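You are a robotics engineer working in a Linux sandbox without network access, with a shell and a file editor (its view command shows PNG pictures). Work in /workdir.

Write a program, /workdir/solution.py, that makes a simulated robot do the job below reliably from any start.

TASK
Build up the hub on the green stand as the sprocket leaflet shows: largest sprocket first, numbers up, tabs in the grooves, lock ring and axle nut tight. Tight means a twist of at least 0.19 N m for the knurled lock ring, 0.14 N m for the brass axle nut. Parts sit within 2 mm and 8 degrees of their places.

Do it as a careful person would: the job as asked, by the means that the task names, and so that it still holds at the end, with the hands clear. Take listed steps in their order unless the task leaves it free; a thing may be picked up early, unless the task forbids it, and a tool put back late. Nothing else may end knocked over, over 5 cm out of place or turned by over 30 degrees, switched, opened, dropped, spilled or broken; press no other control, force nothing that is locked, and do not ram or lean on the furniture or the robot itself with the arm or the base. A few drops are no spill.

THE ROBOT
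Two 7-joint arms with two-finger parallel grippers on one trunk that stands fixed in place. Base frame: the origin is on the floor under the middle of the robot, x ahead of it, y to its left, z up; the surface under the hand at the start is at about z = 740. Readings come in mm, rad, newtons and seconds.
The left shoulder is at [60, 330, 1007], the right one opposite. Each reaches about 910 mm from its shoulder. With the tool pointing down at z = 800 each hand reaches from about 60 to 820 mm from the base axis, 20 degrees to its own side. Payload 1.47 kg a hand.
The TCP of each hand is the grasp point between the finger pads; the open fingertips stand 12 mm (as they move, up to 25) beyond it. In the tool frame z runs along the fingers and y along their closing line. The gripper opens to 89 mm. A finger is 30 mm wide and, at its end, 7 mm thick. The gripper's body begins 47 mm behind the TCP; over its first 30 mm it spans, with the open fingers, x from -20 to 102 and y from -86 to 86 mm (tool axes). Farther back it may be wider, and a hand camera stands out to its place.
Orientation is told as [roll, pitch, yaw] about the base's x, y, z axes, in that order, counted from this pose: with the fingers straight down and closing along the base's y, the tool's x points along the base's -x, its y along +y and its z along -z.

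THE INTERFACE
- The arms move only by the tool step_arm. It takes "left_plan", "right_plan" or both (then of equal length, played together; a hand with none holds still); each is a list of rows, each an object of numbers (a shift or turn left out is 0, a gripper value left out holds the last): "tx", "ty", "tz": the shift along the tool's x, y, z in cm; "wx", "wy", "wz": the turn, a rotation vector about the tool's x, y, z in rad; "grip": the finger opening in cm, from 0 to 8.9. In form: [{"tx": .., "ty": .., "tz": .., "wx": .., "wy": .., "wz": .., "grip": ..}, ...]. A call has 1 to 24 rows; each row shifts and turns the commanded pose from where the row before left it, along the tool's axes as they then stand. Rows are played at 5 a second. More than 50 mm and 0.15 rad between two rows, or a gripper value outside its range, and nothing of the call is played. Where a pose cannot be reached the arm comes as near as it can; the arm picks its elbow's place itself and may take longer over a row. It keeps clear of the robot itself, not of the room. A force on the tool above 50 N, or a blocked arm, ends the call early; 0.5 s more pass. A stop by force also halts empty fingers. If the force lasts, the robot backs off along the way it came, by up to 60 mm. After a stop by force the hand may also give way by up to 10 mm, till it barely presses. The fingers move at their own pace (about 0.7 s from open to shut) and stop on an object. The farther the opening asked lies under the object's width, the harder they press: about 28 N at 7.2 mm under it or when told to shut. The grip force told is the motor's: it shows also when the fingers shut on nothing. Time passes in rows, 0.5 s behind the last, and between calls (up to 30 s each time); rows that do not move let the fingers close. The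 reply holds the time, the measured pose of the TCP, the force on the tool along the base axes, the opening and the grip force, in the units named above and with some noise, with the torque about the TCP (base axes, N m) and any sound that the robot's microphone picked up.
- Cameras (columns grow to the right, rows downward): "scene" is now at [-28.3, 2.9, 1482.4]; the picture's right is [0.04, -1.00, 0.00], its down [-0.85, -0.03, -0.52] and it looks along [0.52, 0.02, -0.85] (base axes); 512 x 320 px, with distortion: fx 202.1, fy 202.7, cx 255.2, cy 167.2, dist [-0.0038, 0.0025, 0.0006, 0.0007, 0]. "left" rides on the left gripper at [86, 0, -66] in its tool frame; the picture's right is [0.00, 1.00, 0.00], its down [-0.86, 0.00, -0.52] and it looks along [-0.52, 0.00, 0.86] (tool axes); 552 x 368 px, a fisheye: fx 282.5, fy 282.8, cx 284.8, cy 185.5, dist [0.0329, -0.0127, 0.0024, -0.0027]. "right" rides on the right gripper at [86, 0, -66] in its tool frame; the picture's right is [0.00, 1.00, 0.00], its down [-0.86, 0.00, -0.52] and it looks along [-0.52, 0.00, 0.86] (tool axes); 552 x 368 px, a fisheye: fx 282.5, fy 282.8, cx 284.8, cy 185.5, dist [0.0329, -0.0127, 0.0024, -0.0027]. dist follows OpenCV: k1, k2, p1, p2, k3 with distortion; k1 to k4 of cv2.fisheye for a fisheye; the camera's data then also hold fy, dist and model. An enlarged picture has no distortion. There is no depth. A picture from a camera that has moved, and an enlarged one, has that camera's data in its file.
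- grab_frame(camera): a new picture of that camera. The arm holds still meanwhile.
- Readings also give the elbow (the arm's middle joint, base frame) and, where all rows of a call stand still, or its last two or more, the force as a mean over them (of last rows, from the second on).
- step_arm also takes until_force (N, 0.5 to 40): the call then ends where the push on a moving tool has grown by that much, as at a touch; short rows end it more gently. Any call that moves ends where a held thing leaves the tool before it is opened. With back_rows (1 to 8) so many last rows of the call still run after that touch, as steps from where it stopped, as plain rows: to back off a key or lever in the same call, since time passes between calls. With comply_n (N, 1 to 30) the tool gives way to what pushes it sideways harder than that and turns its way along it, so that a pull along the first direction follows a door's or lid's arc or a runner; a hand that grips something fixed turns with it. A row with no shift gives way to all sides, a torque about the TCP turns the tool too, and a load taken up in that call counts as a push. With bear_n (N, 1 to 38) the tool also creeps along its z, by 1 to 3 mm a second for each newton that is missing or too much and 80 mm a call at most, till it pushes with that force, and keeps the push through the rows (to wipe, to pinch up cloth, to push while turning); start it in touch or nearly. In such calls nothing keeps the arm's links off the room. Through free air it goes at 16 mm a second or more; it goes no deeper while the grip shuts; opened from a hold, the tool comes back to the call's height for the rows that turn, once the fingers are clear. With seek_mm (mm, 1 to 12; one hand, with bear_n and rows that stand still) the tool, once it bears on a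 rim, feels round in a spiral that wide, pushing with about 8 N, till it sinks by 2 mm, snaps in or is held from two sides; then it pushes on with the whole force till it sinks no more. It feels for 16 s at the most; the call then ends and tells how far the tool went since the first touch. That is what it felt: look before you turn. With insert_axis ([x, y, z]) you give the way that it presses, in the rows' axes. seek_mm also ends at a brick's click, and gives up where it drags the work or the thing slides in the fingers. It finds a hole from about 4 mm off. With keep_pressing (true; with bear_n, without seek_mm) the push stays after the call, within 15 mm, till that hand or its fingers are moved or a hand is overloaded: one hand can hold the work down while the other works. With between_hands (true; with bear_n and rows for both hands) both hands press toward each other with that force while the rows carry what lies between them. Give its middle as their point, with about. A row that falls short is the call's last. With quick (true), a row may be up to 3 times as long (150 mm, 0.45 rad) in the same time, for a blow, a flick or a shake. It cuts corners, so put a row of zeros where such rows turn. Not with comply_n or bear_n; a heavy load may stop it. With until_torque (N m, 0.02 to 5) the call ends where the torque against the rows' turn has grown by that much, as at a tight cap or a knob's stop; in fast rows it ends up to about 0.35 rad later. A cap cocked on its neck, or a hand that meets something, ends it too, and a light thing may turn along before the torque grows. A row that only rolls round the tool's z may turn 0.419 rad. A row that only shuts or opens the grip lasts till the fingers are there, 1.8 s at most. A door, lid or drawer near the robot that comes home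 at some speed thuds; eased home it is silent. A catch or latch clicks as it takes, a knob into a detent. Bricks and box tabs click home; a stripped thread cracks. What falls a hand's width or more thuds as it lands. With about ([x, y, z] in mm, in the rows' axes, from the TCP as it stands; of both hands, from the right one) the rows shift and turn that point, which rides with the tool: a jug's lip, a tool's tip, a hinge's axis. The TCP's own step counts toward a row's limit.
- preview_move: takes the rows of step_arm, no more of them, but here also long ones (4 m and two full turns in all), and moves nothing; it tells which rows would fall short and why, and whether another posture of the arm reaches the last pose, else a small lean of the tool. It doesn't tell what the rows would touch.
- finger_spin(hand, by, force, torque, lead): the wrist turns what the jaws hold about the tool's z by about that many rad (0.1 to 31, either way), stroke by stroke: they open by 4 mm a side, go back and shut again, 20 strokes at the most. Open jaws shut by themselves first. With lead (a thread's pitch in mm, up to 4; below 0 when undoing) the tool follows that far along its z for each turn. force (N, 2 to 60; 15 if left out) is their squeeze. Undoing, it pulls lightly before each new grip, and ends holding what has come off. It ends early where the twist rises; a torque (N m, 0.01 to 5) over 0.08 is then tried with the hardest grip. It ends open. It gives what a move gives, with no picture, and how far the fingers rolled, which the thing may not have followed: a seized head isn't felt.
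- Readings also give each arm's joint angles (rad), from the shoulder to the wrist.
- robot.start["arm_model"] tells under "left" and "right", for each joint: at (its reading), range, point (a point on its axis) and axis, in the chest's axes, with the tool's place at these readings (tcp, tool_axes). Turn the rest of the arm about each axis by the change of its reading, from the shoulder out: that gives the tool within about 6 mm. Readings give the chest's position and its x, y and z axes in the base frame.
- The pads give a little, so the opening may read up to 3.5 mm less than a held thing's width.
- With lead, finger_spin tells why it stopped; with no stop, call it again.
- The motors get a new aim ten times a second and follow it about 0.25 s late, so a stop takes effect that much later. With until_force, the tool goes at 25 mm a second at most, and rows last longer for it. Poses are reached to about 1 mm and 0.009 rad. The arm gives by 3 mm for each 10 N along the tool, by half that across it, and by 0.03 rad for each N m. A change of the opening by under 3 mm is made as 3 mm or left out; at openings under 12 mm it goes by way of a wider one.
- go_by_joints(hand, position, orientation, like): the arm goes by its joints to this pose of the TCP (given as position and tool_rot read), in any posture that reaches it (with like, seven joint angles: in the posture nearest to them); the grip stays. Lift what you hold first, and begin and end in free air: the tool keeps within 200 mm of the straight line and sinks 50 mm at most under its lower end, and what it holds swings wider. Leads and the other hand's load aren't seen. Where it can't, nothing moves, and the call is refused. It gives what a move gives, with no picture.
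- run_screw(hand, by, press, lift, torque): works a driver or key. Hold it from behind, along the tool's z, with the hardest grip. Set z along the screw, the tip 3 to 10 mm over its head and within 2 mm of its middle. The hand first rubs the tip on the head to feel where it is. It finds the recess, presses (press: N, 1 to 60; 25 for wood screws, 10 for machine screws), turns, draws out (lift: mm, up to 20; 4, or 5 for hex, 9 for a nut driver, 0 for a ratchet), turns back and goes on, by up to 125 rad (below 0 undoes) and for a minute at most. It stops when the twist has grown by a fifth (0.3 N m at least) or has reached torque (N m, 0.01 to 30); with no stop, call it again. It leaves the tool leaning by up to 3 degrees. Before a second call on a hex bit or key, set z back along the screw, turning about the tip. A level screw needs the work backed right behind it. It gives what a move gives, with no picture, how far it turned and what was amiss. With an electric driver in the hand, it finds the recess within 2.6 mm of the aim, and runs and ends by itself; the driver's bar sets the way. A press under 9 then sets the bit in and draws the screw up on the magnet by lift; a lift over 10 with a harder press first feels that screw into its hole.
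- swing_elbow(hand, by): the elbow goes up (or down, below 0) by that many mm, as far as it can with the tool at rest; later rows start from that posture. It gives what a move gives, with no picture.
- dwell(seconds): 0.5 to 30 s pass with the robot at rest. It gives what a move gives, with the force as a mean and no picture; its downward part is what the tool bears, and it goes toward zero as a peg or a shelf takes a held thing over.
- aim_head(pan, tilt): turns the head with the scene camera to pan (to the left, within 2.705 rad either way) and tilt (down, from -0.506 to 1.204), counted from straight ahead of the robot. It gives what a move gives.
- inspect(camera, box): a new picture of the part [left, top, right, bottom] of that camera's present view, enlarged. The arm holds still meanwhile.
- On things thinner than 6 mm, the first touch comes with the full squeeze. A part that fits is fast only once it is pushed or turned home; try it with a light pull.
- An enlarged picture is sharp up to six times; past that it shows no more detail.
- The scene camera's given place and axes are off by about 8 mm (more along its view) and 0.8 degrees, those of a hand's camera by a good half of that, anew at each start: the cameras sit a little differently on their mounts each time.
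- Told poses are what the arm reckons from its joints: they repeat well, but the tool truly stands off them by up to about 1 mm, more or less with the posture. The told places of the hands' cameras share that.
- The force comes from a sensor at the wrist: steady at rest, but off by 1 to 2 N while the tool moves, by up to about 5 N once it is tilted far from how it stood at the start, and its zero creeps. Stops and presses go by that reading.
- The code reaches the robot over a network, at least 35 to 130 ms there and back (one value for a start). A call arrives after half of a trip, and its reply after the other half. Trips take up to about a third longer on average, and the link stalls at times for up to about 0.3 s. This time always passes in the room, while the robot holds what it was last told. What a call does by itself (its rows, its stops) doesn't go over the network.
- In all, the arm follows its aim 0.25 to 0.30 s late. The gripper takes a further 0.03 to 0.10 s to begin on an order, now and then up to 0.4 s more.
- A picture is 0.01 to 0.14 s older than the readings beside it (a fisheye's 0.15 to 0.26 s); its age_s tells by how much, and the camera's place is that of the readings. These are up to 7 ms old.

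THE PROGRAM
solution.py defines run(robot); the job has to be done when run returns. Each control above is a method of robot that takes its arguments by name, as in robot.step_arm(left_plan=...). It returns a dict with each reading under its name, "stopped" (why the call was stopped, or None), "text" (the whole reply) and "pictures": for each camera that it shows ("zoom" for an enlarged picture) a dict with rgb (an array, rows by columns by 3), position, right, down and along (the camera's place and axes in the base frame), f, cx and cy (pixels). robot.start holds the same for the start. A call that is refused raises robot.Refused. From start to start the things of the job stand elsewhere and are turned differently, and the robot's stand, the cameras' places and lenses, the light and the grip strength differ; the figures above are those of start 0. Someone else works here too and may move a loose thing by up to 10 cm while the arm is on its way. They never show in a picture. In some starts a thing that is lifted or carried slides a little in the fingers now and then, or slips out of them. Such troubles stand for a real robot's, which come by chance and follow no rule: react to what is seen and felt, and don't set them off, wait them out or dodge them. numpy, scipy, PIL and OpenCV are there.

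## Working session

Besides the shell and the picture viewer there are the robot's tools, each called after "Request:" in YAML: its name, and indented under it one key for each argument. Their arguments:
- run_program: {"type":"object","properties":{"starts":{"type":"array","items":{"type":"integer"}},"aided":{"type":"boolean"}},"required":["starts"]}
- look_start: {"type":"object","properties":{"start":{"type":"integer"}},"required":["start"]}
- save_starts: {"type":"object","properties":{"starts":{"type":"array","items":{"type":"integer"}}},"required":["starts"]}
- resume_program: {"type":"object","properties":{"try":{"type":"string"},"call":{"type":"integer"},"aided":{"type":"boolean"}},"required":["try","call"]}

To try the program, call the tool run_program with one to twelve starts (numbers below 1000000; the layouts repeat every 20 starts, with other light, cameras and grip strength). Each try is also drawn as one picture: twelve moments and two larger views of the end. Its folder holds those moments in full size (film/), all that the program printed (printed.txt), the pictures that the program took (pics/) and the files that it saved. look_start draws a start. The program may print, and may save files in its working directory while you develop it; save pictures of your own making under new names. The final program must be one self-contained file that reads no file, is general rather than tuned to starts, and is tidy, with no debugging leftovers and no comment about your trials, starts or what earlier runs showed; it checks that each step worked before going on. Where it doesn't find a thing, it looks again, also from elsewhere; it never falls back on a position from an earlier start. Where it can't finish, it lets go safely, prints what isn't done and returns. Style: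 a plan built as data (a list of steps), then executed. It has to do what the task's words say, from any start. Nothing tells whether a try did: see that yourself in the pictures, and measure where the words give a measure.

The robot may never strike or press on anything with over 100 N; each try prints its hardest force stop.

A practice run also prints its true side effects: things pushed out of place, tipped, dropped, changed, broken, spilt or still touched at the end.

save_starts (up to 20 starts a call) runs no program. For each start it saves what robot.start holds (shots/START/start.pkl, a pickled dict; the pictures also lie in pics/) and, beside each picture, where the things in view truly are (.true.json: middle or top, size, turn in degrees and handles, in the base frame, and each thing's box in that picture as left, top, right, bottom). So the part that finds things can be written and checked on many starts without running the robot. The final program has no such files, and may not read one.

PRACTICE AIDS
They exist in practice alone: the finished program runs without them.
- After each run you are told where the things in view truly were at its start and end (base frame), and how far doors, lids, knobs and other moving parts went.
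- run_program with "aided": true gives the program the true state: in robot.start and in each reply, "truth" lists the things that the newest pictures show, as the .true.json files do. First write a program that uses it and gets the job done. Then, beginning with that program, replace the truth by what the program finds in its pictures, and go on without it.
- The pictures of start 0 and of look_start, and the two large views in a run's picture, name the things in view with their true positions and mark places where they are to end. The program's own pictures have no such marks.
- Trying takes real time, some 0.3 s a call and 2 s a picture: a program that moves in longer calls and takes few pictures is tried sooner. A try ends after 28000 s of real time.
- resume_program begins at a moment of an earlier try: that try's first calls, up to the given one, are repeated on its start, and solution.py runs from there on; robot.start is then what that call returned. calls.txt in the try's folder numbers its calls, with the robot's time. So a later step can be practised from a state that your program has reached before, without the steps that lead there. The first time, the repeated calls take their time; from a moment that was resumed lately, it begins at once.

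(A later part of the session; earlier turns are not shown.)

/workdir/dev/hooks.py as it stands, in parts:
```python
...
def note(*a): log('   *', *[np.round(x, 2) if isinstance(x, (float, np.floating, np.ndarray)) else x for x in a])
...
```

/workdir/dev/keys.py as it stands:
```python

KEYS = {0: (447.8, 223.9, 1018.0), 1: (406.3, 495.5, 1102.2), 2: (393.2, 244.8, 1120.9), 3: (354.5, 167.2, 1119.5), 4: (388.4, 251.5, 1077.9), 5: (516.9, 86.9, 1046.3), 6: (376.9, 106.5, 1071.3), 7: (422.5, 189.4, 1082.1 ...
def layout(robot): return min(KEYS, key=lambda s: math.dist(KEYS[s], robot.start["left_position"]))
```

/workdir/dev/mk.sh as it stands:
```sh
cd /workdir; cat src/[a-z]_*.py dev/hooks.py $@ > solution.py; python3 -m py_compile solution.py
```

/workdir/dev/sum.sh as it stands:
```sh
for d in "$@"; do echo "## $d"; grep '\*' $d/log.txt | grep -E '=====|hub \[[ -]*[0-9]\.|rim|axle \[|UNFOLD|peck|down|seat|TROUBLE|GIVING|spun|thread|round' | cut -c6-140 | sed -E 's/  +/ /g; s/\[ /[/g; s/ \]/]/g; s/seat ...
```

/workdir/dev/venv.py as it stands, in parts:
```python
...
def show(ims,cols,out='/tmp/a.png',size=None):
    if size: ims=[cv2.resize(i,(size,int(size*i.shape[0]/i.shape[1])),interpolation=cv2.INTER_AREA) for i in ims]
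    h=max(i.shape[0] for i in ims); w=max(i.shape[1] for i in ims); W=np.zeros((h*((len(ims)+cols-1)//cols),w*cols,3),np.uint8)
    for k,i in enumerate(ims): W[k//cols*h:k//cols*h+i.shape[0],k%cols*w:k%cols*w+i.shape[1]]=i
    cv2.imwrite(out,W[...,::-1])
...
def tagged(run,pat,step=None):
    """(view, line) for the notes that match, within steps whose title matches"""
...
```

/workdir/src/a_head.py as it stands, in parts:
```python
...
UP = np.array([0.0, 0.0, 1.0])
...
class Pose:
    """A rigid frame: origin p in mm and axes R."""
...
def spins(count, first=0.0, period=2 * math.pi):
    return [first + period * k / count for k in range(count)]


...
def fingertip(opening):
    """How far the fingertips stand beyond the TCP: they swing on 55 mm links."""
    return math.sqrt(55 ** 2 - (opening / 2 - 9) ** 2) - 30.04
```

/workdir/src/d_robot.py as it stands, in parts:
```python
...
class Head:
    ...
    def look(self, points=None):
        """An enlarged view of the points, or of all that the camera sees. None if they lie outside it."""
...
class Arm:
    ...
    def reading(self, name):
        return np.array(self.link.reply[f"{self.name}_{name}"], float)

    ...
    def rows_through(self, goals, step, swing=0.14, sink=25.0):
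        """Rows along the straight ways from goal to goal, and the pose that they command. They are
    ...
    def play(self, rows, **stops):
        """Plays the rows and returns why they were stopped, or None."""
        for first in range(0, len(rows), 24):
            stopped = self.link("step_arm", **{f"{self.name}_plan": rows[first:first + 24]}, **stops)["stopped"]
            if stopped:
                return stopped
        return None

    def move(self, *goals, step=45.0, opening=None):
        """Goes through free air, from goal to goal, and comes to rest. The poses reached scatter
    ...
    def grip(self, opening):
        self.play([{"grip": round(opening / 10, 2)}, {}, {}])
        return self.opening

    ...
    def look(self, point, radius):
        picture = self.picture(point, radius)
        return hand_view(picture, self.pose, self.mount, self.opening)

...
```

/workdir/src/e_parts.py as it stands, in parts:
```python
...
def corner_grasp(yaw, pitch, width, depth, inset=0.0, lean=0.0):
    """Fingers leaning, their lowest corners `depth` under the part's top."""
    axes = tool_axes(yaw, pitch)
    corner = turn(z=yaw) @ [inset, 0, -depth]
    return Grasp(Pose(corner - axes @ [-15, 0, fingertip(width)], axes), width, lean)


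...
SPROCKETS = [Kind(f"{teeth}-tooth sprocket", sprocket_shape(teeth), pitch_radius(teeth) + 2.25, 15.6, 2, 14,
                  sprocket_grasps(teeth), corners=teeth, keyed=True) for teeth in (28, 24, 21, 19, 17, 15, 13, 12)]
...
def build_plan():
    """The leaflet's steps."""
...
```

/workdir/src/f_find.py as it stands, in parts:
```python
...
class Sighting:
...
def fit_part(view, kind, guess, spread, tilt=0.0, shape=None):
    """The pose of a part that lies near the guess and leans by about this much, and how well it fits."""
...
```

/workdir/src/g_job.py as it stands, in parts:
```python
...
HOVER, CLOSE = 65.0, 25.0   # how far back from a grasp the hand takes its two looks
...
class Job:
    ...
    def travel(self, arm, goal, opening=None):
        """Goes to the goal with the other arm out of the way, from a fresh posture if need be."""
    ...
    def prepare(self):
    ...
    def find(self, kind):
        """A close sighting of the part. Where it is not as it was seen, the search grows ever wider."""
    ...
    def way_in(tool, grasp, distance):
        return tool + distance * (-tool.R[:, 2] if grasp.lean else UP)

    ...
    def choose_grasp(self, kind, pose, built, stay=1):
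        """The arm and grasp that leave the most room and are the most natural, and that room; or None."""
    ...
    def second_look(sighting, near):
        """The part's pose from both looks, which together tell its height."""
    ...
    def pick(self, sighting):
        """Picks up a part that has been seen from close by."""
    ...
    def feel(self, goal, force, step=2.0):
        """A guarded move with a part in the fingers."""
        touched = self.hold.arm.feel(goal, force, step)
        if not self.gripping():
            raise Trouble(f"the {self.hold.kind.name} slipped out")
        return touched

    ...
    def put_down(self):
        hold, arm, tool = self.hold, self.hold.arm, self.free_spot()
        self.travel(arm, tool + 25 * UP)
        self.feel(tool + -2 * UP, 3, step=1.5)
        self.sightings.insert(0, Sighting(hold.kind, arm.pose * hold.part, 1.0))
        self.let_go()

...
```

```bash
cd /workdir && sh dev/sum.sh runs/034_start107 | cut -c1-420; grep EXP runs/036_start*/log.txt | cut -c1-220
```

```text
## runs/034_start107

0 spoke: hub [-0.1 0.2] 0.79|p 0.0 [0.7 -0.2 0.2]|p 0.0 [0.7 -0.1 0.0]|p 0.0 [-0.0 0.0 -4.2]|d -32.6 -37.2 -32.21|seat [0.0 0.2 0.4] 0.3 0.0 0.87|
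1 28T: hub [0.3 0.4] 0.77|p 0.0 [0.0 -0.4 -0.1]|p 0.0 [-0.1 0.2 0.3]|p 0.0 [0.8 0.2 1.3]|p 0.0 [-0.1 -0.4 -0.3]|p 0.0 [-0.7 -0.9 1.1]|p 0.0 [-0.9 -0.1 1.0]|p 0.0 [-0.2 -0.2 -3.9]|d -30.3 -35.2 -30.91|seat [-0.3 0.0 0.6] 0.8 0.1 0.8|
2 spacer: hub [-0.1 0.8] 0.69|p 0.0 [0.1 -0.3 -4.3]|d -31.8 -33.2 -32.36|seat [0.0 -0.5 0.8] 0.3 -0.0 0.84|
3 24T: hub [0.1 0.5] 0.69|p 0.0 [0.7 0.3 -0.0]|p 0.0 [0.6 -0.3 0.3]|p 0.0 [0.5 -0.3 0.1]|p 0.0 [-0.5 -0.3 -3.3]|d -26.3 -30.3 -26.07|seat [-0.5 -0.2 -0.9] 0.4 -0.4 0.71|
4 spacer: hub [-0.3 0.9] 0.66|p 0.0 [0.0 -0.0 -0.4]|p 0.0 [-0.0 0.0 -2.0]|p 0.0 [-0.1 0.6 0.2]|p 0.0 [-0.3 -0.6 -4.3]|d -24.6 -28.3 -25.24|seat [-0.1 -0.6 1.1] 0.3 0.0 0.83|
5 21T: hub [0.2 0.8] 0.68|p 0.0 [0.6 0.0 1.4]|p 0.0 [-0.1 0.0 0.8]|p 0.0 [-0.2 0.0 1.5]|p 0.0 [-0.4 -0.1 0.6]|p 0.0 [-0.2 -0.6 0.5]|p 0.0 [-0.2 -0.6 -3.9]|d -19.3 -25.5 -20.02|seat [-0.5 -0.8 0.4] 0.2 0.2 0.77|
6 spacer: hub [-0.2 0.6] 0.66|p 0.0 [-0.0 0.1 -3.9]|d -21.5 -23.5 -22.14|seat [-0.3 0.1 0.8] 0.4 -0.0 0.75|
7 19T: hub [0.1 -0.4] 0.66|p 0.0 [0.2 0.2 -3.8]|d -18.1 -20.6 -17.74|seat [-0.5 0.1 0.0] 0.0 0.0 0.82|
8 spacer: hub [-0.0 -0.3] 0.72|p 0.0 [-0.0 0.0 -3.8]|d -16.5 -18.6 -16.82|seat [0.5 0.0 -0.3] 0.2 -0.0 0.82|
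9 17T: hub [0.0 1.0] 0.7|p 0.0 [-0.2 -0.1 -4.3]|d -11.4 -15.8 -11.31|seat [-0.2 -0.1 0.5] 0.2 -0.1 0.72|
10 spacer: hub [0.1 -0.1] 0.68|p 0.0 [-0.0 -0.0 -4.7]|d -13.1 -13.8 -13.42|seat [0.2 -0.0 -0.3] 0.1 -0.0 0.82|
11 15T: hub [-0.7 -0.0] 0.76|p 0.0 [0.1 -0.3 0.1]|p 0.0 [0.1 0.4 -3.6]|d -9.1 -10.9 -8.75|seat [-0.1 0.6 -0.1] 0.0 0.0 0.9|
12 spacer: hub [0.1 -0.4] 0.43|TROUBLE the hub is not where it was|hub [-0. -0.5] 0.69|p 0.0 [0.1 0.0 -3.8]|d -8.8 -8.9 -8.95|seat [0.2 0.3 -0.6] 0.2 -0.0 0.84|
13 13T: hub [0.1 -0.4] 0.67|p 0.0 [0.2 -0.3 0.9]|p 0.0 [0. 0.6 1.0]|p 0.0 [-0.0 0.7 0.9]|p 0.0 [0.3 0.0 1.1]|p 0.0 [-0.9 0.4 1.]|p 0.0 [-0.7 0.0 1.1]|p 0.0 [-0.2 -0.3 1.1]|p 0.0 [-0.0 -0.0 0.7]|p 0.0 [0.5 0.6 1.1]|p -0.0 [0.2 0.4 1.0]|p 0.0 [-0.1 0.0 0.9]|p 0.0 [0.2 -1.0 0.9]|p -0.0 [0.8 -0.0 0.9]|p 0.0 [-0.5 -0. 0.7]|p 0.0 [0.0 -0.7 0.9]|p -0.0 [-0.5 -0.6 0.9]|p 0.0 [0.0 -0.3 0.9]|p 0.0 [0.4 -1. 0.9]|p -0.0 [0.0 0.3
runs/036_start0/log.txt:   * EXP 0.78 0 [8] [-1.93  0.8  -7.16  1.1   5.3   0.2  -7.66  0.1 ] 9.98 0.0 0.1 None
runs/036_start0/log.txt:   * EXP 0.78 0 [2] [-2.25  0.5  -2.36  1.    0.8   0.1  -2.36  0.  ] 10.0 0.0 0.18 None
runs/036_start0/log.txt:   * EXP 0.55 0 [8] [-2.12  0.4  -8.26  3.8   1.4   0.5  -8.26  0.  ] 9.39 0.01 0.14 None
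runs/036_start0/log.txt:   * EXP 0.55 0 [2] [-2.48  0.2  -5.56  3.1   5.2   3.1  -2.36  0.  ] 9.34 0.0 0.15 None
runs/036_start0/log.txt:   * EXP 0.35 0 [8] [-2.29  0.4   0.34  1.1   2.4  27.3   0.34 27.4 ] 9.43 0.01 0.86 None
runs/036_start0/log.txt:   * EXP 0.35 0 [2] [-2.25  2.5   0.34  1.78  8.4  17.4   0.34 17.8 ] 7.7 0.0 0.84 None
runs/036_start0/log.txt:   * EXP 0.55 2 [8] [-1.96  5.1  -5.56  2.19 12.6   4.1  -8.26  0.1 ] 10.03 0.0 0.21 stopped in row 1 (left hand): the held thing left the tool; 
runs/036_start0/log.txt:   * EXP 0 7 [2] [-2.7  14.4  -1.86  2.8   3.3   0.3  -1.86  0.1 ] 9.36 0.0 0.15 None
runs/036_start3/log.txt:   * EXP 0.78 0 [8] [-1.67  0.6  -2.9   2.5   4.7  17.7  -2.9  17.6 ] 7.05 0.01 0.87 None
runs/036_start3/log.txt:   * EXP 0.78 0 [2] [-1.73  2.4   8.    0.17  2.5   0.9  -2.2   0.2 ] 7.86 0.01 0.22 stopped in row 1 (left hand): the held thing left the tool; 
runs/036_start3/log.txt:   * EXP 0.55 0 [8] [-0.83 -0.1  -2.9   2.69  5.5  18.8  -7.8   0.  ] 4.19 0.03 0.36 stopped in row 4 (left hand): the held thing left the tool; 
runs/036_start3/log.txt:   * EXP 0.55 0 [2] [-1.98  0.3  -2.9   2.49  1.    4.8  -2.9   4.4 ] 8.28 0.0 0.89 None
runs/036_start3/log.txt:   * EXP 0.35 0 [8] [-2.36  0.2   0.4   1.73 10.3  27.5   0.4  27.3 ] 7.7 0.0 0.9 None
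runs/036_start3/log.txt:   * EXP 0.35 0 [2] [-1.56  0.8  -0.9   3.42  4.6   1.8  -1.5   0.  ] 10.09 0.01 0.11 None
runs/036_start3/log.txt:   * EXP 0.55 2 [8] [-1.82  4.4  -1.2   2.92 11.3  24.   -7.8   0.  ] 8.58 0.0 0.12 stopped in row 4 (left hand): the held thing left the tool; 
runs/036_start3/log.txt:   * EXP 0 7 [2] [-1.69 17.    2.4   1.5  22.7  11.9  -1.2   0.6 ] 10.12 0.0 0.17 stopped in row 6 (left hand): the held thing left the tool; 
```

```bash
cd /workdir && cat > /tmp/x.py <<'EOF'
exec(open('dev/venv.py').read())
r='034_start107'
a=tagged(r,'again','13-tooth'); b=tagged(r,'held','13-tooth'); c=tagged(r,'hub','13-tooth'); d=tagged(r,'seat','12 spacer'); e=tagged(r,'hub','12 spacer')
ims=[a[0][0].rgb,b[0][0].rgb,c[0][0].rgb,b[1][0].rgb,d[0][0].rgb,e[0][0].rgb]
show(ims,3,size=520)
EOF
python3 /tmp/x.py; sed -n 145,160p runs/036_start0/log.txt | cut -c1-260; grep -n 'head error' runs/034_start107/log.txt | cut -c1-300; ls runs/034_start107 | grep -v pkl
```

```text
   * EXP 0.55 2 [8] [-1.96  5.1  -5.56  2.19 12.6   4.1  -8.26  0.1 ] 10.03 0.0 0.21 stopped in row 1 (left hand): the held thing left the tool; 
#174 t=242.5 step l n=3 {'until_force': 3} p[433.9, 192.5, 779.1] r[0.0, 0.548, 0.824] F[-0.6, -0.3, 0.3] T[0.05, -0.06, 0.0] w=44.5 gf=0.7 q7=-2.539 STOP 3 (left): F 
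#175 t=243.8 step l n=3  p[434.9, 192.6, 779.1] r[0.0, 0.548, 0.824] F[-0.6, 0.0, 0.3] T[0.01, -0.09, 0.02] w=58.4 gf=0.0 q7=-2.539  
#176 t=245.0 step l n=3  p[434.7, 192.5, 808.3] r[0.0, 0.546, 0.824] F[-0.6, -0.3, 0.2] T[0.05, -0.08, 0.0] w=58.4 gf=0.2 q7=-2.508  
#178 t=249.2 step l n=16  p[431.8, 192.7, 833.8] r[-0.005, 0.005, 0.818] F[-0.1, 0.1, 0.4] T[0.0, -0.01, -0.01] w=78.4 gf=0.1 q7=-1.988  
   * look 12-tooth sprocket [428.23 195.39 751.73] 1.31 0.0 0.84
#181 t=251.8 step l n=4  p[428.1, 195.5, 834.7] r[0.0, 0.002, 0.957] F[-0.1, 0.3, 0.2] T[-0.04, -0.02, -0.01] w=58.4 gf=0.0 q7=-1.848  
#182 t=253.1 step l n=4  p[428.2, 195.5, 794.7] r[0.0, 0.002, 0.957] F[0.0, 0.3, 0.2] T[-0.03, 0.01, -0.01] w=58.4 gf=0.0 q7=-1.808  
   * again [428.35 195.35 751.78] 1.31 0.0 0.79 0.78
#184 t=254.5 step l n=3  p[427.5, 194.9, 783.8] r[0.0, 0.002, 0.957] F[-0.2, 0.0, 0.0] T[0.0, -0.03, 0.0] w=58.4 gf=0.1 q7=-1.792  
#185 t=256.9 step l n=7 {'until_force': 3} p[428.9, 194.9, 770.5] r[0.0, 0.002, 0.957] F[-0.2, 0.2, 0.6] T[-0.03, -0.02, 0.0] w=58.4 gf=0.0 q7=-1.773 STOP 7 (left): F 
#186 t=259.1 step l n=6  p[430.9, 193.9, 769.9] r[-0.001, 0.002, 0.955] F[-3.1, -1.8, 14.4] T[0.17, -0.06, 0.06] w=60.0 gf=3.4 q7=-1.773  
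#187 t=260.4 step l n=3  p[430.8, 194.5, 773.3] r[-0.005, -0.003, 0.953] F[-1.0, 0.2, 3.3] T[-0.05, -0.03, -0.01] w=50.9 gf=0.3 q7=-1.772 STOP 2 (left): the force on the tool passed its limit at 50 N (the readings are from after the stop); the commanded pose i
#188 t=262.2 step l n=6  p[428.1, 195.2, 781.9] r[0.0, 0.0, 0.96] F[-0.3, 0.0, -0.1] T[0.01, -0.05, 0.0] w=50.9 gf=0.1 q7=-1.784  
   * EXP 0 7 [2] [-2.7  14.4  -1.86  2.8   3.3   0.3  -1.86  0.1 ] 9.36 0.0 0.15 None
#190 t=264.2 step l n=6 {'until_force': 3} p[428.6, 194.8, 773.9] r[0.0, 0.0, 0.96] F[-0.4, 0.2, 0.7] T[-0.04, -0.03, -0.01] w=50.9 gf=0.1 q7=-1.772 STOP 6 (left): F 
17:   * hub [435.23   9.69 874.42] 0.0 head error [ 1.77 -2.69 -0.  ] [(array([434.76,  10.57, 874.13]), 0.001), (array([435.23,   9.69, 874.42]), 0.001)]
calls.txt
film
film.png
log.txt
pics
printed.txt
solution.py
```

View /tmp/a.png

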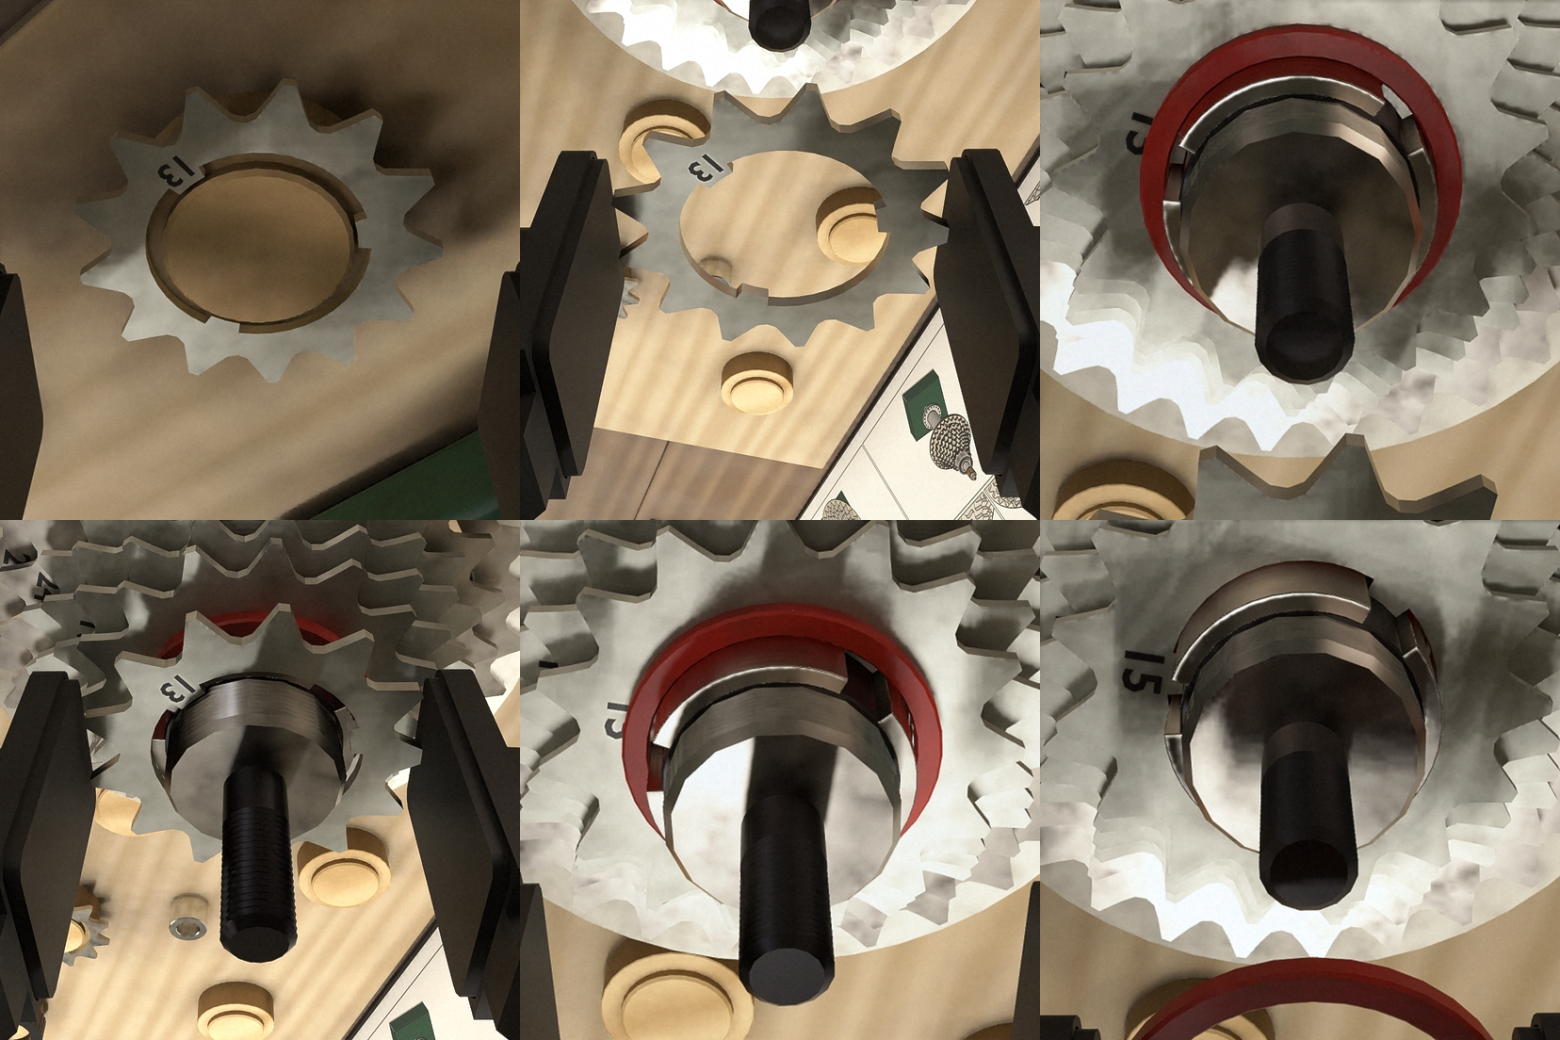

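```bash
cd /workdir && cp -r src bak/src6 && cat > dev/t8.py <<'EOF'

def run(robot):
    K = {k.corners: k for k in SPROCKETS}
    kind = K[{0: 12, 1: 19, 5: 15, 7: 17, 9: 21}[layout(robot)]]
    job = Job(robot, build_plan()); job.prepare()
    job.pick(job.find(kind)); job.put_down()
    rim = list(kind.grasps); n = len(rim)
    for pitch, inset in [(p, 0) for p in (0.1, 0.18, 0.26, 0.34, 0.42)] * 2 + [(0.18, 3), (0.26, 3), (0.34, 3), (0.26, -3)]:
        kind.grasps[:] = [corner_grasp(yaw, pitch, rim[0].width, 4, inset) for yaw in spins(n, math.pi / 2 + math.pi / n)]
        s = job.find(kind); pose = s.pose
        arm, grasp, _ = job.choose_grasp(kind, pose, 0, stay=10)
        job.travel(arm, job.way_in(pose * grasp.tool, grasp, HOVER), opening=grasp.opening)
        arm.move(job.way_in(pose * grasp.tool, grasp, CLOSE))
        pose = job.second_look(s, arm.look(pose.p, kind.radius + 9))
        arm.move(job.way_in(pose * grasp.tool, grasp, 14))
        arm.feel(pose * grasp.tool, 3); base = arm.aim
        out = [arm.pose([-15, 0, fingertip(arm.opening)])[2] - pose.p[2], arm.reading("wrist_force")[2]]
        arm.grip(grasp.width - 8)
        out += [arm.opening - grasp.width, arm.pose.p[2] - base.p[2], arm.reading("wrist_force")[2], float(arm.reading("finger_force"))]
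        arm.aim = Pose(arm.pose.p, base.R)
        rows, arm.aim = arm.rows_through([base + 12 * UP], 3); st = arm.play(rows + [{}] * 8)
        out += [arm.opening - grasp.width, float(arm.reading("finger_force"))]
        v = arm.look(pose.p, kind.radius + 9); q, sup = fit_part(v, kind, pose + 10 * UP, 5)
        note('EXP', kind.corners, pitch, inset, np.array(out), q.p[2] - pose.p[2], q.tilt, sup, st and st[:60])
        arm.aim = Pose(arm.pose.p, base.R)
        arm.feel(base + 0.5 * UP, 3); arm.grip(grasp.opening); arm.aim = Pose(arm.pose.p, base.R); arm.move(arm.aim + 30 * UP)
        job.sightings.insert(0, Sighting(kind, pose, 1.0))
EOF
sh dev/mk.sh dev/keys.py dev/t8.py; grep -h 'TROUBLE.*slip\|TROUBLE.*not seen in' -B6 runs/03[0-4]_*/log.txt | grep -E '^#|TROUBLE' | tail -1; for f in runs/0[23]*/log.txt; do awk -v f=$f '/=====/{s=$3" "$4} /left the tool/{split($0,a,"p\\["); split(a[2],b,"]"); print f, s, $2, b[1]}' $f; done | grep -v '03[56]_'
```

```text
   * TROUBLE the part slipped out of the right hand
runs/028_start1/log.txt 5 21-tooth t=390.1 310.5, 341.3, 781.9
runs/031_start3/log.txt 3 24-tooth t=209.5 578.3, -344.7, 848.0
runs/031_start3/log.txt 3 24-tooth TROUBLE 
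runs/032_start10/log.txt 2 sleeve t=743.7 193.1, -17.0, 835.2
runs/032_start10/log.txt 2 sleeve TROUBLE 
runs/032_start10/log.txt 2 sleeve t=984.6 459.0, -73.5, 960.0
runs/032_start10/log.txt 2 sleeve TROUBLE 
runs/032_start16/log.txt 2 12-tooth t=479.3 436.6, -41.0, 877.9
runs/034_start110/log.txt 9 17-tooth t=501.3 344.7, 140.8, 840.0
runs/034_start114/log.txt 11 15-tooth t=610.5 385.3, -140.4, 787.2
runs/034_start114/log.txt 12 spacer t=715.9 279.4, -189.0, 955.4
runs/034_start116/log.txt 10 spacer t=617.8 315.2, -189.7, 847.9
runs/034_start116/log.txt 14 spacer t=824.1 329.4, -325.3, 855.8
runs/034_start116/log.txt 15 12-tooth t=902.2 424.8, -151.2, 956.3
```

Request:
run_program:
  starts: [0,1,5,7,9]
  aided: true

```text
start 0: the program ran to its end; ended at 360 s after 271 calls; force stops 0; side effects: none; picture: runs/037_start0/film.png
truly, at the start (base frame, mm): spoke guard middle [518.0, 270.0, 762.0], turned -90.0 degrees; twenty-eight-tooth sprocket middle [522.0, 120.0, 762.0], turned -90.0 degrees; spacer ring middle [302.0, 181.0, 760.0], turned -90.0 degrees; twenty-four-tooth sprocket middle [525.0, -340.0, 762.0], turned -90.0 degrees; spacer ring middle [308.0, 111.0, 760.0], turned -90.0 degrees; twenty-one-tooth sprocket middle [360.0, 265.0, 762.0], turned -90.0 degrees; spacer ring middle [308.0, 41.0, 760.0], turned -90.0 degrees; nineteen-tooth sprocket middle [535.0, -210.0, 762.0], turned -90.0 degrees; spacer ring middle [308.0, -123.0, 760.0], turned -90.0 degrees; seventeen-tooth sprocket middle [395.0, 139.0, 762.0], turned -90.0 degrees; spacer ring middle [315.0, -191.0, 760.0], turned -90.0 degrees; fifteen-tooth sprocket middle [435.0, -191.0, 762.0], turned -90.0 degrees; spacer ring middle [318.0, -259.0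, 760.0], turned -90.0 degrees; thirteen-tooth sprocket middle [312.0, -41.0, 762.0], turned -90.0 degrees; spacer ring middle [330.0, -327.0, 760.0], turned -90.0 degrees; twelve-tooth sprocket middle [418.0, -286.0, 762.0], turned -90.0 degrees
truly, at the end (base frame, mm): spoke guard middle [518.0, 270.0, 762.0], turned -90.0 degrees; twenty-eight-tooth sprocket middle [522.0, 120.0, 762.0], turned -90.0 degrees; spacer ring middle [302.0, 181.0, 760.0], turned -90.0 degrees; twenty-four-tooth sprocket middle [525.0, -340.0, 762.0], turned -90.0 degrees; spacer ring middle [308.0, 111.0, 760.0], turned -90.0 degrees; twenty-one-tooth sprocket middle [360.0, 265.0, 762.0], turned -90.0 degrees; spacer ring middle [308.0, 41.0, 760.0], turned -90.0 degrees; nineteen-tooth sprocket middle [535.0, -210.0, 762.0], turned -90.0 degrees; spacer ring middle [308.0, -123.0, 760.0], turned -90.0 degrees; seventeen-tooth sprocket middle [395.0, 139.0, 762.0], turned -90.0 degrees; spacer ring middle [315.0, -191.0, 760.0], turned -90.0 degrees; fifteen-tooth sprocket middle [435.0, -191.0, 762.0], turned -90.0 degrees; spacer ring middle [318.0, -259.0, 760.0], turned -90.0 degrees; thirteen-tooth sprocket middle [312.0, -41.0, 762.0], turned -90.0 degrees; spacer ring middle [330.0, -327.0, 760.0], turned -90.0 degrees; twelve-tooth sprocket middle [421.0, 213.0, 750.0], turned -84.0 degrees

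start 1: the program ran to its end; ended at 468 s after 289 calls; force stops 0; side effects: none; picture: runs/037_start1/film.png
truly, at the start (base frame, mm): spoke guard middle [468.0, 370.0, 762.0], turned -90.0 degrees; twenty-eight-tooth sprocket middle [472.0, 220.0, 762.0], turned -90.0 degrees; spacer ring middle [252.0, 281.0, 760.0], turned -90.0 degrees; twenty-four-tooth sprocket middle [475.0, -240.0, 762.0], turned -90.0 degrees; spacer ring middle [258.0, 211.0, 760.0], turned -90.0 degrees; twenty-one-tooth sprocket middle [310.0, 365.0, 762.0], turned -90.0 degrees; spacer ring middle [258.0, 141.0, 760.0], turned -90.0 degrees; nineteen-tooth sprocket middle [485.0, -110.0, 762.0], turned -90.0 degrees; spacer ring middle [258.0, -23.0, 760.0], turned -90.0 degrees; seventeen-tooth sprocket middle [345.0, 239.0, 762.0], turned -90.0 degrees; spacer ring middle [265.0, -91.0, 760.0], turned -90.0 degrees; fifteen-tooth sprocket middle [385.0, -91.0, 762.0], turned -90.0 degrees; spacer ring middle [268.0, -159.0, 760.0], turned -90.0 degrees; thirteen-tooth sprocket middle [262.0, 59.0, 762.0], turned -90.0 degrees; spacer ring middle [280.0, -227.0, 760.0], turned -90.0 degrees; twelve-tooth sprocket middle [368.0, -186.0, 762.0], turned -90.0 degrees
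truly, at the end (base frame, mm): spoke guard middle [468.0, 370.0, 762.0], turned -90.0 degrees; twenty-eight-tooth sprocket middle [472.0, 220.0, 762.0], turned -90.0 degrees; spacer ring middle [252.0, 281.0, 760.0], turned -90.0 degrees; twenty-four-tooth sprocket middle [473.0, -237.0, 763.0], turned -92.0 degrees; spacer ring middle [258.0, 211.0, 760.0], turned -90.0 degrees; twenty-one-tooth sprocket middle [310.0, 365.0, 762.0], turned -90.0 degrees; spacer ring middle [258.0, 141.0, 760.0], turned -90.0 degrees; nineteen-tooth sprocket middle [456.0, -166.0, 756.0], turned -92.0 degrees; spacer ring middle [258.0, -23.0, 760.0], turned -90.0 degrees; seventeen-tooth sprocket middle [345.0, 239.0, 762.0], turned -90.0 degrees; spacer ring middle [265.0, -91.0, 760.0], turned -90.0 degrees; fifteen-tooth sprocket middle [385.0, -91.0, 762.0], turned -90.0 degrees; spacer ring middle [268.0, -159.0, 760.0], turned -90.0 degrees; thirteen-tooth sprocket middle [262.0, 59.0, 762.0], turned -90.0 degrees; spacer ring middle [280.0, -227.0, 760.0], turned -90.0 degrees; twelve-tooth sprocket middle [368.0, -186.0, 762.0], turned -90.0 degrees

start 5: the program ran to its end; ended at 605 s after 311 calls; force stops 0; side effects: none; picture: runs/037_start5/film.png
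truly, at the start (base frame, mm): spoke guard middle [518.0, 220.0, 762.0], turned -90.0 degrees; twenty-eight-tooth sprocket middle [522.0, 70.0, 762.0], turned -90.0 degrees; spacer ring middle [302.0, 131.0, 760.0], turned -90.0 degrees; twenty-four-tooth sprocket middle [525.0, -390.0, 762.0], turned -90.0 degrees; spacer ring middle [308.0, 61.0, 760.0], turned -90.0 degrees; twenty-one-tooth sprocket middle [360.0, 215.0, 762.0], turned -90.0 degrees; spacer ring middle [308.0, -9.0, 760.0], turned -90.0 degrees; nineteen-tooth sprocket middle [535.0, -260.0, 762.0], turned -90.0 degrees; spacer ring middle [308.0, -173.0, 760.0], turned -90.0 degrees; seventeen-tooth sprocket middle [395.0, 89.0, 762.0], turned -90.0 degrees; spacer ring middle [315.0, -241.0, 760.0], turned -90.0 degrees; fifteen-tooth sprocket middle [435.0, -241.0, 762.0], turned -90.0 degrees; spacer ring middle [318.0, -309.0, 760.0], turned -90.0 degrees; thirteen-tooth sprocket middle [312.0, -91.0, 762.0], turned -90.0 degrees; spacer ring middle [330.0, -377.0, 760.0], turned -90.0 degrees; twelve-tooth sprocket middle [418.0, -336.0, 762.0], turned -90.0 degrees
truly, at the end (base frame, mm): spoke guard middle [518.0, 220.0, 762.0], turned -90.0 degrees; twenty-eight-tooth sprocket middle [522.0, 70.0, 762.0], turned -90.0 degrees; spacer ring middle [302.0, 131.0, 760.0], turned -90.0 degrees; twenty-four-tooth sprocket middle [525.0, -390.0, 762.0], turned -90.0 degrees; spacer ring middle [308.0, 61.0, 760.0], turned -90.0 degrees; twenty-one-tooth sprocket middle [360.0, 216.0, 762.0], turned -93.0 degrees; spacer ring middle [308.0, -9.0, 760.0], turned -90.0 degrees; nineteen-tooth sprocket middle [535.0, -260.0, 762.0], turned -90.0 degrees; spacer ring middle [308.0, -173.0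, 760.0], turned -90.0 degrees; seventeen-tooth sprocket middle [395.0, 96.0, 763.0], turned -80.0 degrees; spacer ring middle [315.0, -241.0, 760.0], turned -90.0 degrees; fifteen-tooth sprocket middle [366.0, 159.0, 760.0], turned -93.0 degrees; spacer ring middle [318.0, -309.0, 760.0], turned -90.0 degrees; thirteen-tooth sprocket middle [312.0, -91.0, 762.0], turned -90.0 degrees; spacer ring middle [330.0, -377.0, 760.0], turned -90.0 degrees; twelve-tooth sprocket middle [418.0, -336.0, 762.0], turned -90.0 degrees

start 7: the program ran to its end; ended at 404 s after 270 calls; force stops 0; side effects: none; picture: runs/037_start7/film.png
truly, at the start (base frame, mm): spoke guard middle [518.0, 320.0, 762.0], turned -90.0 degrees; twenty-eight-tooth sprocket middle [522.0, 170.0, 762.0], turned -90.0 degrees; spacer ring middle [302.0, 231.0, 760.0], turned -90.0 degrees; twenty-four-tooth sprocket middle [525.0, -290.0, 762.0], turned -90.0 degrees; spacer ring middle [308.0, 161.0, 760.0], turned -90.0 degrees; twenty-one-tooth sprocket middle [360.0, 315.0, 762.0], turned -90.0 degrees; spacer ring middle [308.0, 91.0, 760.0], turned -90.0 degrees; nineteen-tooth sprocket middle [535.0, -160.0, 762.0], turned -90.0 degrees; spacer ring middle [308.0, -73.0, 760.0], turned -90.0 degrees; seventeen-tooth sprocket middle [395.0, 189.0, 762.0], turned -90.0 degrees; spacer ring middle [315.0, -141.0, 760.0], turned -90.0 degrees; fifteen-tooth sprocket middle [435.0, -141.0, 762.0], turned -90.0 degrees; spacer ring middle [318.0, -209.0, 760.0], turned -90.0 degrees; thirteen-tooth sprocket middle [312.0, 9.0, 762.0], turned -90.0 degrees; spacer ring middle [330.0, -277.0, 760.0], turned -90.0 degrees; twelve-tooth sprocket middle [418.0, -236.0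, 762.0], turned -90.0 degrees
truly, at the end (base frame, mm): spoke guard middle [518.0, 320.0, 762.0], turned -90.0 degrees; twenty-eight-tooth sprocket middle [523.0, 169.0, 762.0], turned -90.0 degrees; spacer ring middle [302.0, 231.0, 760.0], turned -90.0 degrees; twenty-four-tooth sprocket middle [525.0, -290.0, 762.0], turned -90.0 degrees; spacer ring middle [308.0, 161.0, 760.0], turned -90.0 degrees; twenty-one-tooth sprocket middle [360.0, 315.0, 762.0], turned -90.0 degrees; spacer ring middle [308.0, 91.0, 760.0], turned -90.0 degrees; nineteen-tooth sprocket middle [535.0, -160.0, 762.0], turned -90.0 degrees; spacer ring middle [308.0, -73.0, 760.0], turned -90.0 degrees; seventeen-tooth sprocket middle [451.0, 245.0, 750.0], turned -95.0 degrees; spacer ring middle [315.0, -141.0, 760.0], turned -90.0 degrees; fifteen-tooth sprocket middle [435.0, -141.0, 762.0], turned -90.0 degrees; spacer ring middle [318.0, -209.0, 760.0], turned -90.0 degrees; thirteen-tooth sprocket middle [312.0, 9.0, 762.0], turned -90.0 degrees; spacer ring middle [330.0, -277.0, 760.0], turned -90.0 degrees; twelve-tooth sprocket middle [418.0, -236.0, 762.0], turned -90.0 degrees

start 9: the program ran to its end; ended at 362 s after 268 calls; force stops 0; side effects: none; picture: runs/037_start9/film.png
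truly, at the start (base frame, mm): spoke guard middle [468.0, 320.0, 762.0], turned -90.0 degrees; twenty-eight-tooth sprocket middle [472.0, 170.0, 762.0], turned -90.0 degrees; spacer ring middle [252.0, 231.0, 760.0], turned -90.0 degrees; twenty-four-tooth sprocket middle [475.0, -290.0, 762.0], turned -90.0 degrees; spacer ring middle [258.0, 161.0, 760.0], turned -90.0 degrees; twenty-one-tooth sprocket middle [310.0, 315.0, 762.0], turned -90.0 degrees; spacer ring middle [258.0, 91.0, 760.0], turned -90.0 degrees; nineteen-tooth sprocket middle [485.0, -160.0, 762.0], turned -90.0 degrees; spacer ring middle [258.0, -73.0, 760.0], turned -90.0 degrees; seventeen-tooth sprocket middle [345.0, 189.0, 762.0], turned -90.0 degrees; spacer ring middle [265.0, -141.0, 760.0], turned -90.0 degrees; fifteen-tooth sprocket middle [385.0, -141.0, 762.0], turned -90.0 degrees; spacer ring middle [268.0, -209.0, 760.0], turned -90.0 degrees; thirteen-tooth sprocket middle [262.0, 9.0, 762.0], turned -90.0 degrees; spacer ring middle [280.0, -277.0, 760.0], turned -90.0 degrees; twelve-tooth sprocket middle [368.0, -236.0, 762.0], turned -90.0 degrees
truly, at the end (base frame, mm): spoke guard middle [468.0, 320.0, 762.0], turned -90.0 degrees; twenty-eight-tooth sprocket middle [472.0, 170.0, 762.0], turned -90.0 degrees; spacer ring middle [252.0, 231.0, 760.0], turned -90.0 degrees; twenty-four-tooth sprocket middle [475.0, -290.0, 762.0], turned -90.0 degrees; spacer ring middle [258.0, 161.0, 760.0], turned -90.0 degrees; twenty-one-tooth sprocket middle [353.0, 266.0, 757.0], turned -90.0 degrees; spacer ring middle [258.0, 91.0, 760.0], turned -90.0 degrees; nineteen-tooth sprocket middle [485.0, -160.0, 762.0], turned -90.0 degrees; spacer ring middle [258.0,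 -73.0, 760.0], turned -90.0 degrees; seventeen-tooth sprocket middle [345.0, 190.0, 762.0], turned -90.0 degrees; spacer ring middle [265.0, -141.0, 760.0], turned -90.0 degrees; fifteen-tooth sprocket middle [385.0, -141.0, 762.0], turned -90.0 degrees; spacer ring middle [268.0, -209.0, 760.0], turned -90.0 degrees; thirteen-tooth sprocket middle [262.0, 9.0, 762.0], turned -90.0 degrees; spacer ring middle [280.0, -277.0, 760.0], turned -90.0 degrees; twelve-tooth sprocket middle [368.0, -236.0, 762.0], turned -90.0 degrees
```

```bash
cd /workdir && grep -h EXP runs/037_start*/log.txt | cut -c9-110 | sed -E 's/  +/ /g'; for s in 1 5 9; do grep '\*' runs/037_start$s/log.txt | grep -E 'grasp|look|again' | head -5 | cut -c1-120; done
```

```text
 12 0.1 0 [-1.88 0.6 0.34 1.19 3.4 27.4 0.34 27.4 ] 9.41 0.0 0.81 None
 12 0.18 0 [-2.14 0.7 0.34 1.2 4.5 27.1 0.34 27.1 ] 8.96 0.01 0.82 None
 12 0.26 0 [-2.3 1.7 0.34 1.88 2.9 22.9 0.34 22.7 ] 8.14 0.01 0.86 None
 12 0.34 0 [-2.3 1.9 0.34 1.64 6.7 28. 0.34 27.1 ] 8.46 0.01 0.89 None
 12 0.42 0 [-1.9 0.5 -7.16 3.2 6.6 1.5 -7.96 0.1 ] 9.67 0.01 0.23 None
 12 0.1 0 [-2.19 2.9 -7.96 4.52 2.2 0.1 -7.96 0. ] 10.04 0.02 0.16 None
 12 0.18 0 [-1.75 0.4 0.34 1. 5.2 27.3 0.34 27.7 ] 10.07 0.0 0.84 None
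 12 0.26 0 [-1.79 3. 0.34 2.04 10.1 27.7 0.34 27. ] 8.33 0.01 0.86 None
 12 0.34 0 [-2.41 0.4 0.34 1.1 3.4 27.2 0.34 27.7 ] 8.48 0.0 0.85 None
 12 0.42 0 [-2.21 2.9 -7.96 4.89 0.3 0. -7.96 0. ] 9.81 0.01 0.24 None
 12 0.18 3 [-2.23 0.6 -7.66 3.69 1.9 0. -7.66 0.1 ] 8.83 0.0 0.18 None
 12 0.26 3 [-3.01 0.6 -7.16 3.6 8.3 3. -8.76 0.1 ] 8.95 0.01 0.22 None
 12 0.34 3 [-0.97 0.9 -8.26 4.1 2.7 0. -8.26 0. ] 9.89 0.0 0.25 None
 12 0.26 -3 [-1.82 0.6 -7.16 3.2 15.5 4.9 -7.66 0. ] 8.6 0.02 0.27 stopped in row 1 (left han
 19 0.1 0 [-1.99 0.1 0.22 0.14 0.2 27.6 0.22 27.4 ] 11.59 0.21 0.89 None
 19 0.18 0 [-1.82 0. 0.22 0.2 0.4 27. 0.22 27.8 ] 11.3 0.21 0.9 None
 19 0.26 0 [-1.36 -0.3 0.22 0.54 0. 28.1 0.22 27.3 ] 10.4 0.2 0.89 None
 19 0.34 0 [-1.8 0.3 0.22 0.17 0.3 27.7 0.22 27.2 ] 11.41 0.21 0.86 None
 19 0.42 0 [-1.91 0.1 -8.18 3.07 2.3 0. -8.18 0. ] 9.1 0.21 0.21 None
 19 0.1 0 [-1.47 -0.1 0.22 0.55 0.1 27. 0.22 27.9 ] 10.0 0.14 0.9 None
 19 0.18 0 [-2.24 0.1 0.22 -0.05 0.4 27.7 0.22 27.8 ] 11.85 0.14 0.91 None
 19 0.26 0 [-2.07 0.2 0.22 0.21 0.5 27.5 0.22 27.5 ] 11.14 0.14 0.9 None
 19 0.34 0 [-2.48 0.5 0.22 1.01 3.2 27.3 0.22 27.8 ] 9.85 0.13 0.85 None
 19 0.42 0 [-1.86 0.2 0.22 0.27 1. 26.9 0.22 27.8 ] 11.03 0.14 0.82 None
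 19 0.18 3 [-1.22 0.2 0.22 0.74 3.2 27.6 0.22 27.3 ] 10.03 0.13 0.9 None
 19 0.26 3 [-2.19 0.3 0.22 0.45 0.6 27.8 0.22 27.7 ] 10.52 0.14 0.89 None
 19 0.34 3 [-1.24 0.2 0.22 0.85 2.9 27.7 0.22 27.4 ] 10.27 0.13 0.86 None
 19 0.26 -3 [-1.24 0.3 0.22 0.45 0.2 27.4 0.22 27.5 ] 10.98 0.14 0.89 None
 15 0.1 0 [-2.35 0.1 -2.19 0.43 0.6 16.5 -2.19 16.2 ] 10.88 0.25 0.86 None
 15 0.18 0 [-2.13 0.3 0.11 0.49 0.5 27.5 0.11 27.4 ] 11.89 0.31 0.88 None
 15 0.26 0 [-2.14 -0.1 0.61 0.16 0. 27.6 0.61 27.8 ] 11.21 0.31 0.87 None
 15 0.34 0 [-2.15 0.1 0.11 0.21 0.1 27.4 0.11 27.2 ] 11.73 0.31 0.88 None
 15 0.42 0 [-2.39 0.1 0.11 -0.06 0.4 26.9 0.11 27.1 ] 12.11 0.31 0.83 None
 15 0.1 0 [-1.96 0.1 -1.29 0.4 0.1 20.9 -1.29 21.5 ] 11.64 0.31 0.89 None
 15 0.18 0 [-2.42 -0.1 0.11 -0.15 -0.4 27.6 0.11 27.2 ] 11.39 0.3 0.87 None
 15 0.26 0 [-2.59 0. 0.11 -0.15 0. 27.5 0.11 27.6 ] 12.31 0.3 0.88 None
 15 0.34 0 [-1.92 0. 0.61 0.25 -0.1 27.7 0.61 27.4 ] 11.33 0.3 0.88 None
 15 0.42 0 [-2.47 0.2 0.61 0.01 0.4 27.1 0.61 27.4 ] 11.16 0.3 0.83 None
 15 0.18 3 [-1.16 0.2 0.61 0.37 0.5 27.4 0.61 27. ] 11.14 0.3 0.89 None
 15 0.26 3 [-1.38 0.2 -7.79 0.32 0.7 0.2 -7.79 0.1 ] 9.17 0.28 0.2 None
 15 0.34 3 [-1.49 -0.2 -7.79 0.18 0.4 0.4 -7.79 0.1 ] 9.21 0.29 0.21 None
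 15 0.26 -3 [-2.36 -0.1 -7.79 0.65 0.3 0.1 -7.79 0.1 ] 8.33 0.24 0.34 None
 17 0.1 0 [-1.64 0.8 0.5 2.52 4.5 26.8 0.5 26.8 ] 6.9 0.01 0.92 None
 17 0.18 0 [-1.54 0.8 0.5 3.02 2.9 27.4 0.5 26.4 ] 7.64 0.03 0.42 None
 17 0.26 0 [-1.13 0.5 0.5 1.8 4.3 27.8 0.5 27.2 ] 8.89 0.01 0.92 None
 17 0.34 0 [ -1.92 1. -10.2 5.7 2.7 0.5 -7.1 0. ] 7.89 0.03 0.27 None
 17 0.42 0 [-1.7 0.2 0.5 4.9 0.7 1.3 -8.3 0. ] 7.61 0.01 0.29 None
 17 0.1 0 [-2.51 0.2 0.5 1.63 3.9 27.4 0.5 27.2 ] 7.7 0.01 0.92 None
 17 0.18 0 [-1.89 0.4 0.5 2.09 4.8 27.9 0.5 27.4 ] 6.93 0.01 0.93 None
 17 0.26 0 [-1.98 -0.2 0.5 2.08 6. 27.3 0.5 27.3 ] 6.98 0.01 0.93 None
 17 0.34 0 [ -1.66 1.9 -10.9 6.38 2. 0.3 -8.3 0. ] 6.64 0.01 0.34 None
 17 0.42 0 [-1.87 0.7 -7.1 5.09 1.7 0.6 -7.5 0.2 ] 7.01 0.01 0.26 None
 17 0.18 3 [-2.47 0.5 -9.4 4.67 9.7 5.8 -8.7 0.1 ] 7.78 0.01 0.22 stopped in row 5 (left han
 17 0.26 3 [-1.82 1.6 -2.2 3.5 8.6 16.5 -8.7 0.3 ] 6.64 0.01 0.31 stopped in row 3 (left han
 17 0.34 3 [-1.51 0.5 -8.7 4.5 9.8 7.8 -8.3 0. ] 7.74 0.0 0.31 stopped in row 5 (left hand
 17 0.26 -3 [-1.71 1.1 -2.6 3.38 5.4 16.4 -2.6 16.2 ] 7.02 0.03 0.43 None
 21 0.1 0 [-3.08 -0.6 0.15 0.32 -0.5 25.1 0.15 25.6 ] 10.8 0.16 0.92 None
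 21 0.18 0 [-2.93 -0.7 0.15 0.41 -0.1 25. 0.15 25.6 ] 10.9 0.16 0.9 None
 21 0.26 0 [-3.58 -0.3 0.15 -0.23 -0.3 25.2 0.15 25.4 ] 11.83 0.16 0.91 None
 21 0.34 0 [-3.1 -0.7 0.15 0.4 -0.3 25.4 0.15 26. ] 11.02 0.16 0.9 None
 21 0.42 0 [-3.39 -0.9 0.15 0.21 -0.6 25.3 0.15 25.6 ] 11.25 0.16 0.9 None
 21 0.1 0 [-3.01 -0.5 0.15 0.31 -0.3 25.6 0.15 25.5 ] 10.89 0.16 0.92 None
 21 0.18 0 [-2.68 -0.7 0.15 0.17 0.2 25.7 0.15 25.6 ] 10.86 0.15 0.9 None
 21 0.26 0 [-3.36 -0.7 0.15 0.04 -0.3 25.6 0.15 25.4 ] 11.24 0.16 0.9 None
 21 0.34 0 [-3.41 -0.4 0.15 -0. -0.4 25.7 0.15 25.6 ] 11.54 0.17 0.9 None
 21 0.42 0 [-3.07 -0.8 0.15 -0.53 0.6 25.5 0.15 25.4 ] 11.71 0.15 0.9 None
 21 0.18 3 [-3.56 -0.7 0.15 0.33 -0.6 25.3 0.15 25.4 ] 10.68 0.16 0.9 None
 21 0.26 3 [-4.25 -1.4 0.15 -0.39 -0.9 25. 0.15 25.6 ] 12.18 0.17 0.9 None
 21 0.34 3 [-4.03 -1.1 0.15 -0.17 -0.8 25.2 0.15 25.4 ] 11.84 0.17 0.9 None
 21 0.26 -3 [-2.7 -0.6 0.15 0.12 -0.7 25.3 0.15 25.4 ] 11.19 0.16 0.91 None
   * look 19-tooth sprocket [ 484.79 -110.54  763.1 ] -0.0 0.01 0.81
   * grasp right -1.31 0.0 [ 0.    0.   10.27] 12
   * again [ 485.3  -110.79  762.71] -0.0 0.01 0.76 0.88
   * look 19-tooth sprocket [ 457.88 -165.6   759.33] -0.05 0.2 0.78
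   * look 19-tooth sprocket [ 458.2  -165.41  758.67] -0.05 0.21 0.86
   * look 15-tooth sprocket [ 435.35 -239.98  763.5 ] 0.0 0.0 0.83
   * grasp right -1.05 0.0 [ 0.    0.   14.28] 12
   * again [ 435.28 -240.16  763.32] 0.0 0.0 0.84 0.9
   * look 15-tooth sprocket [381.73 159.54 761.49] 1.94 0.24 0.79
   * look 15-tooth sprocket [381.74 159.6  761.56] 1.94 0.24 0.77
   * look 21-tooth sprocket [309.33 316.13 762.52] -0.0 0.0 0.87
   * grasp left 1.83 0.0 [0.   0.   7.43] 12
   * again [308.93 316.19 761.98] -0.0 0.0 0.79 0.87
   * look 21-tooth sprocket [353.79 268.9  757.57] 0.01 0.16 0.9
   * again [354.09 268.56 757.24] 0.01 0.16 0.71 0.91
```

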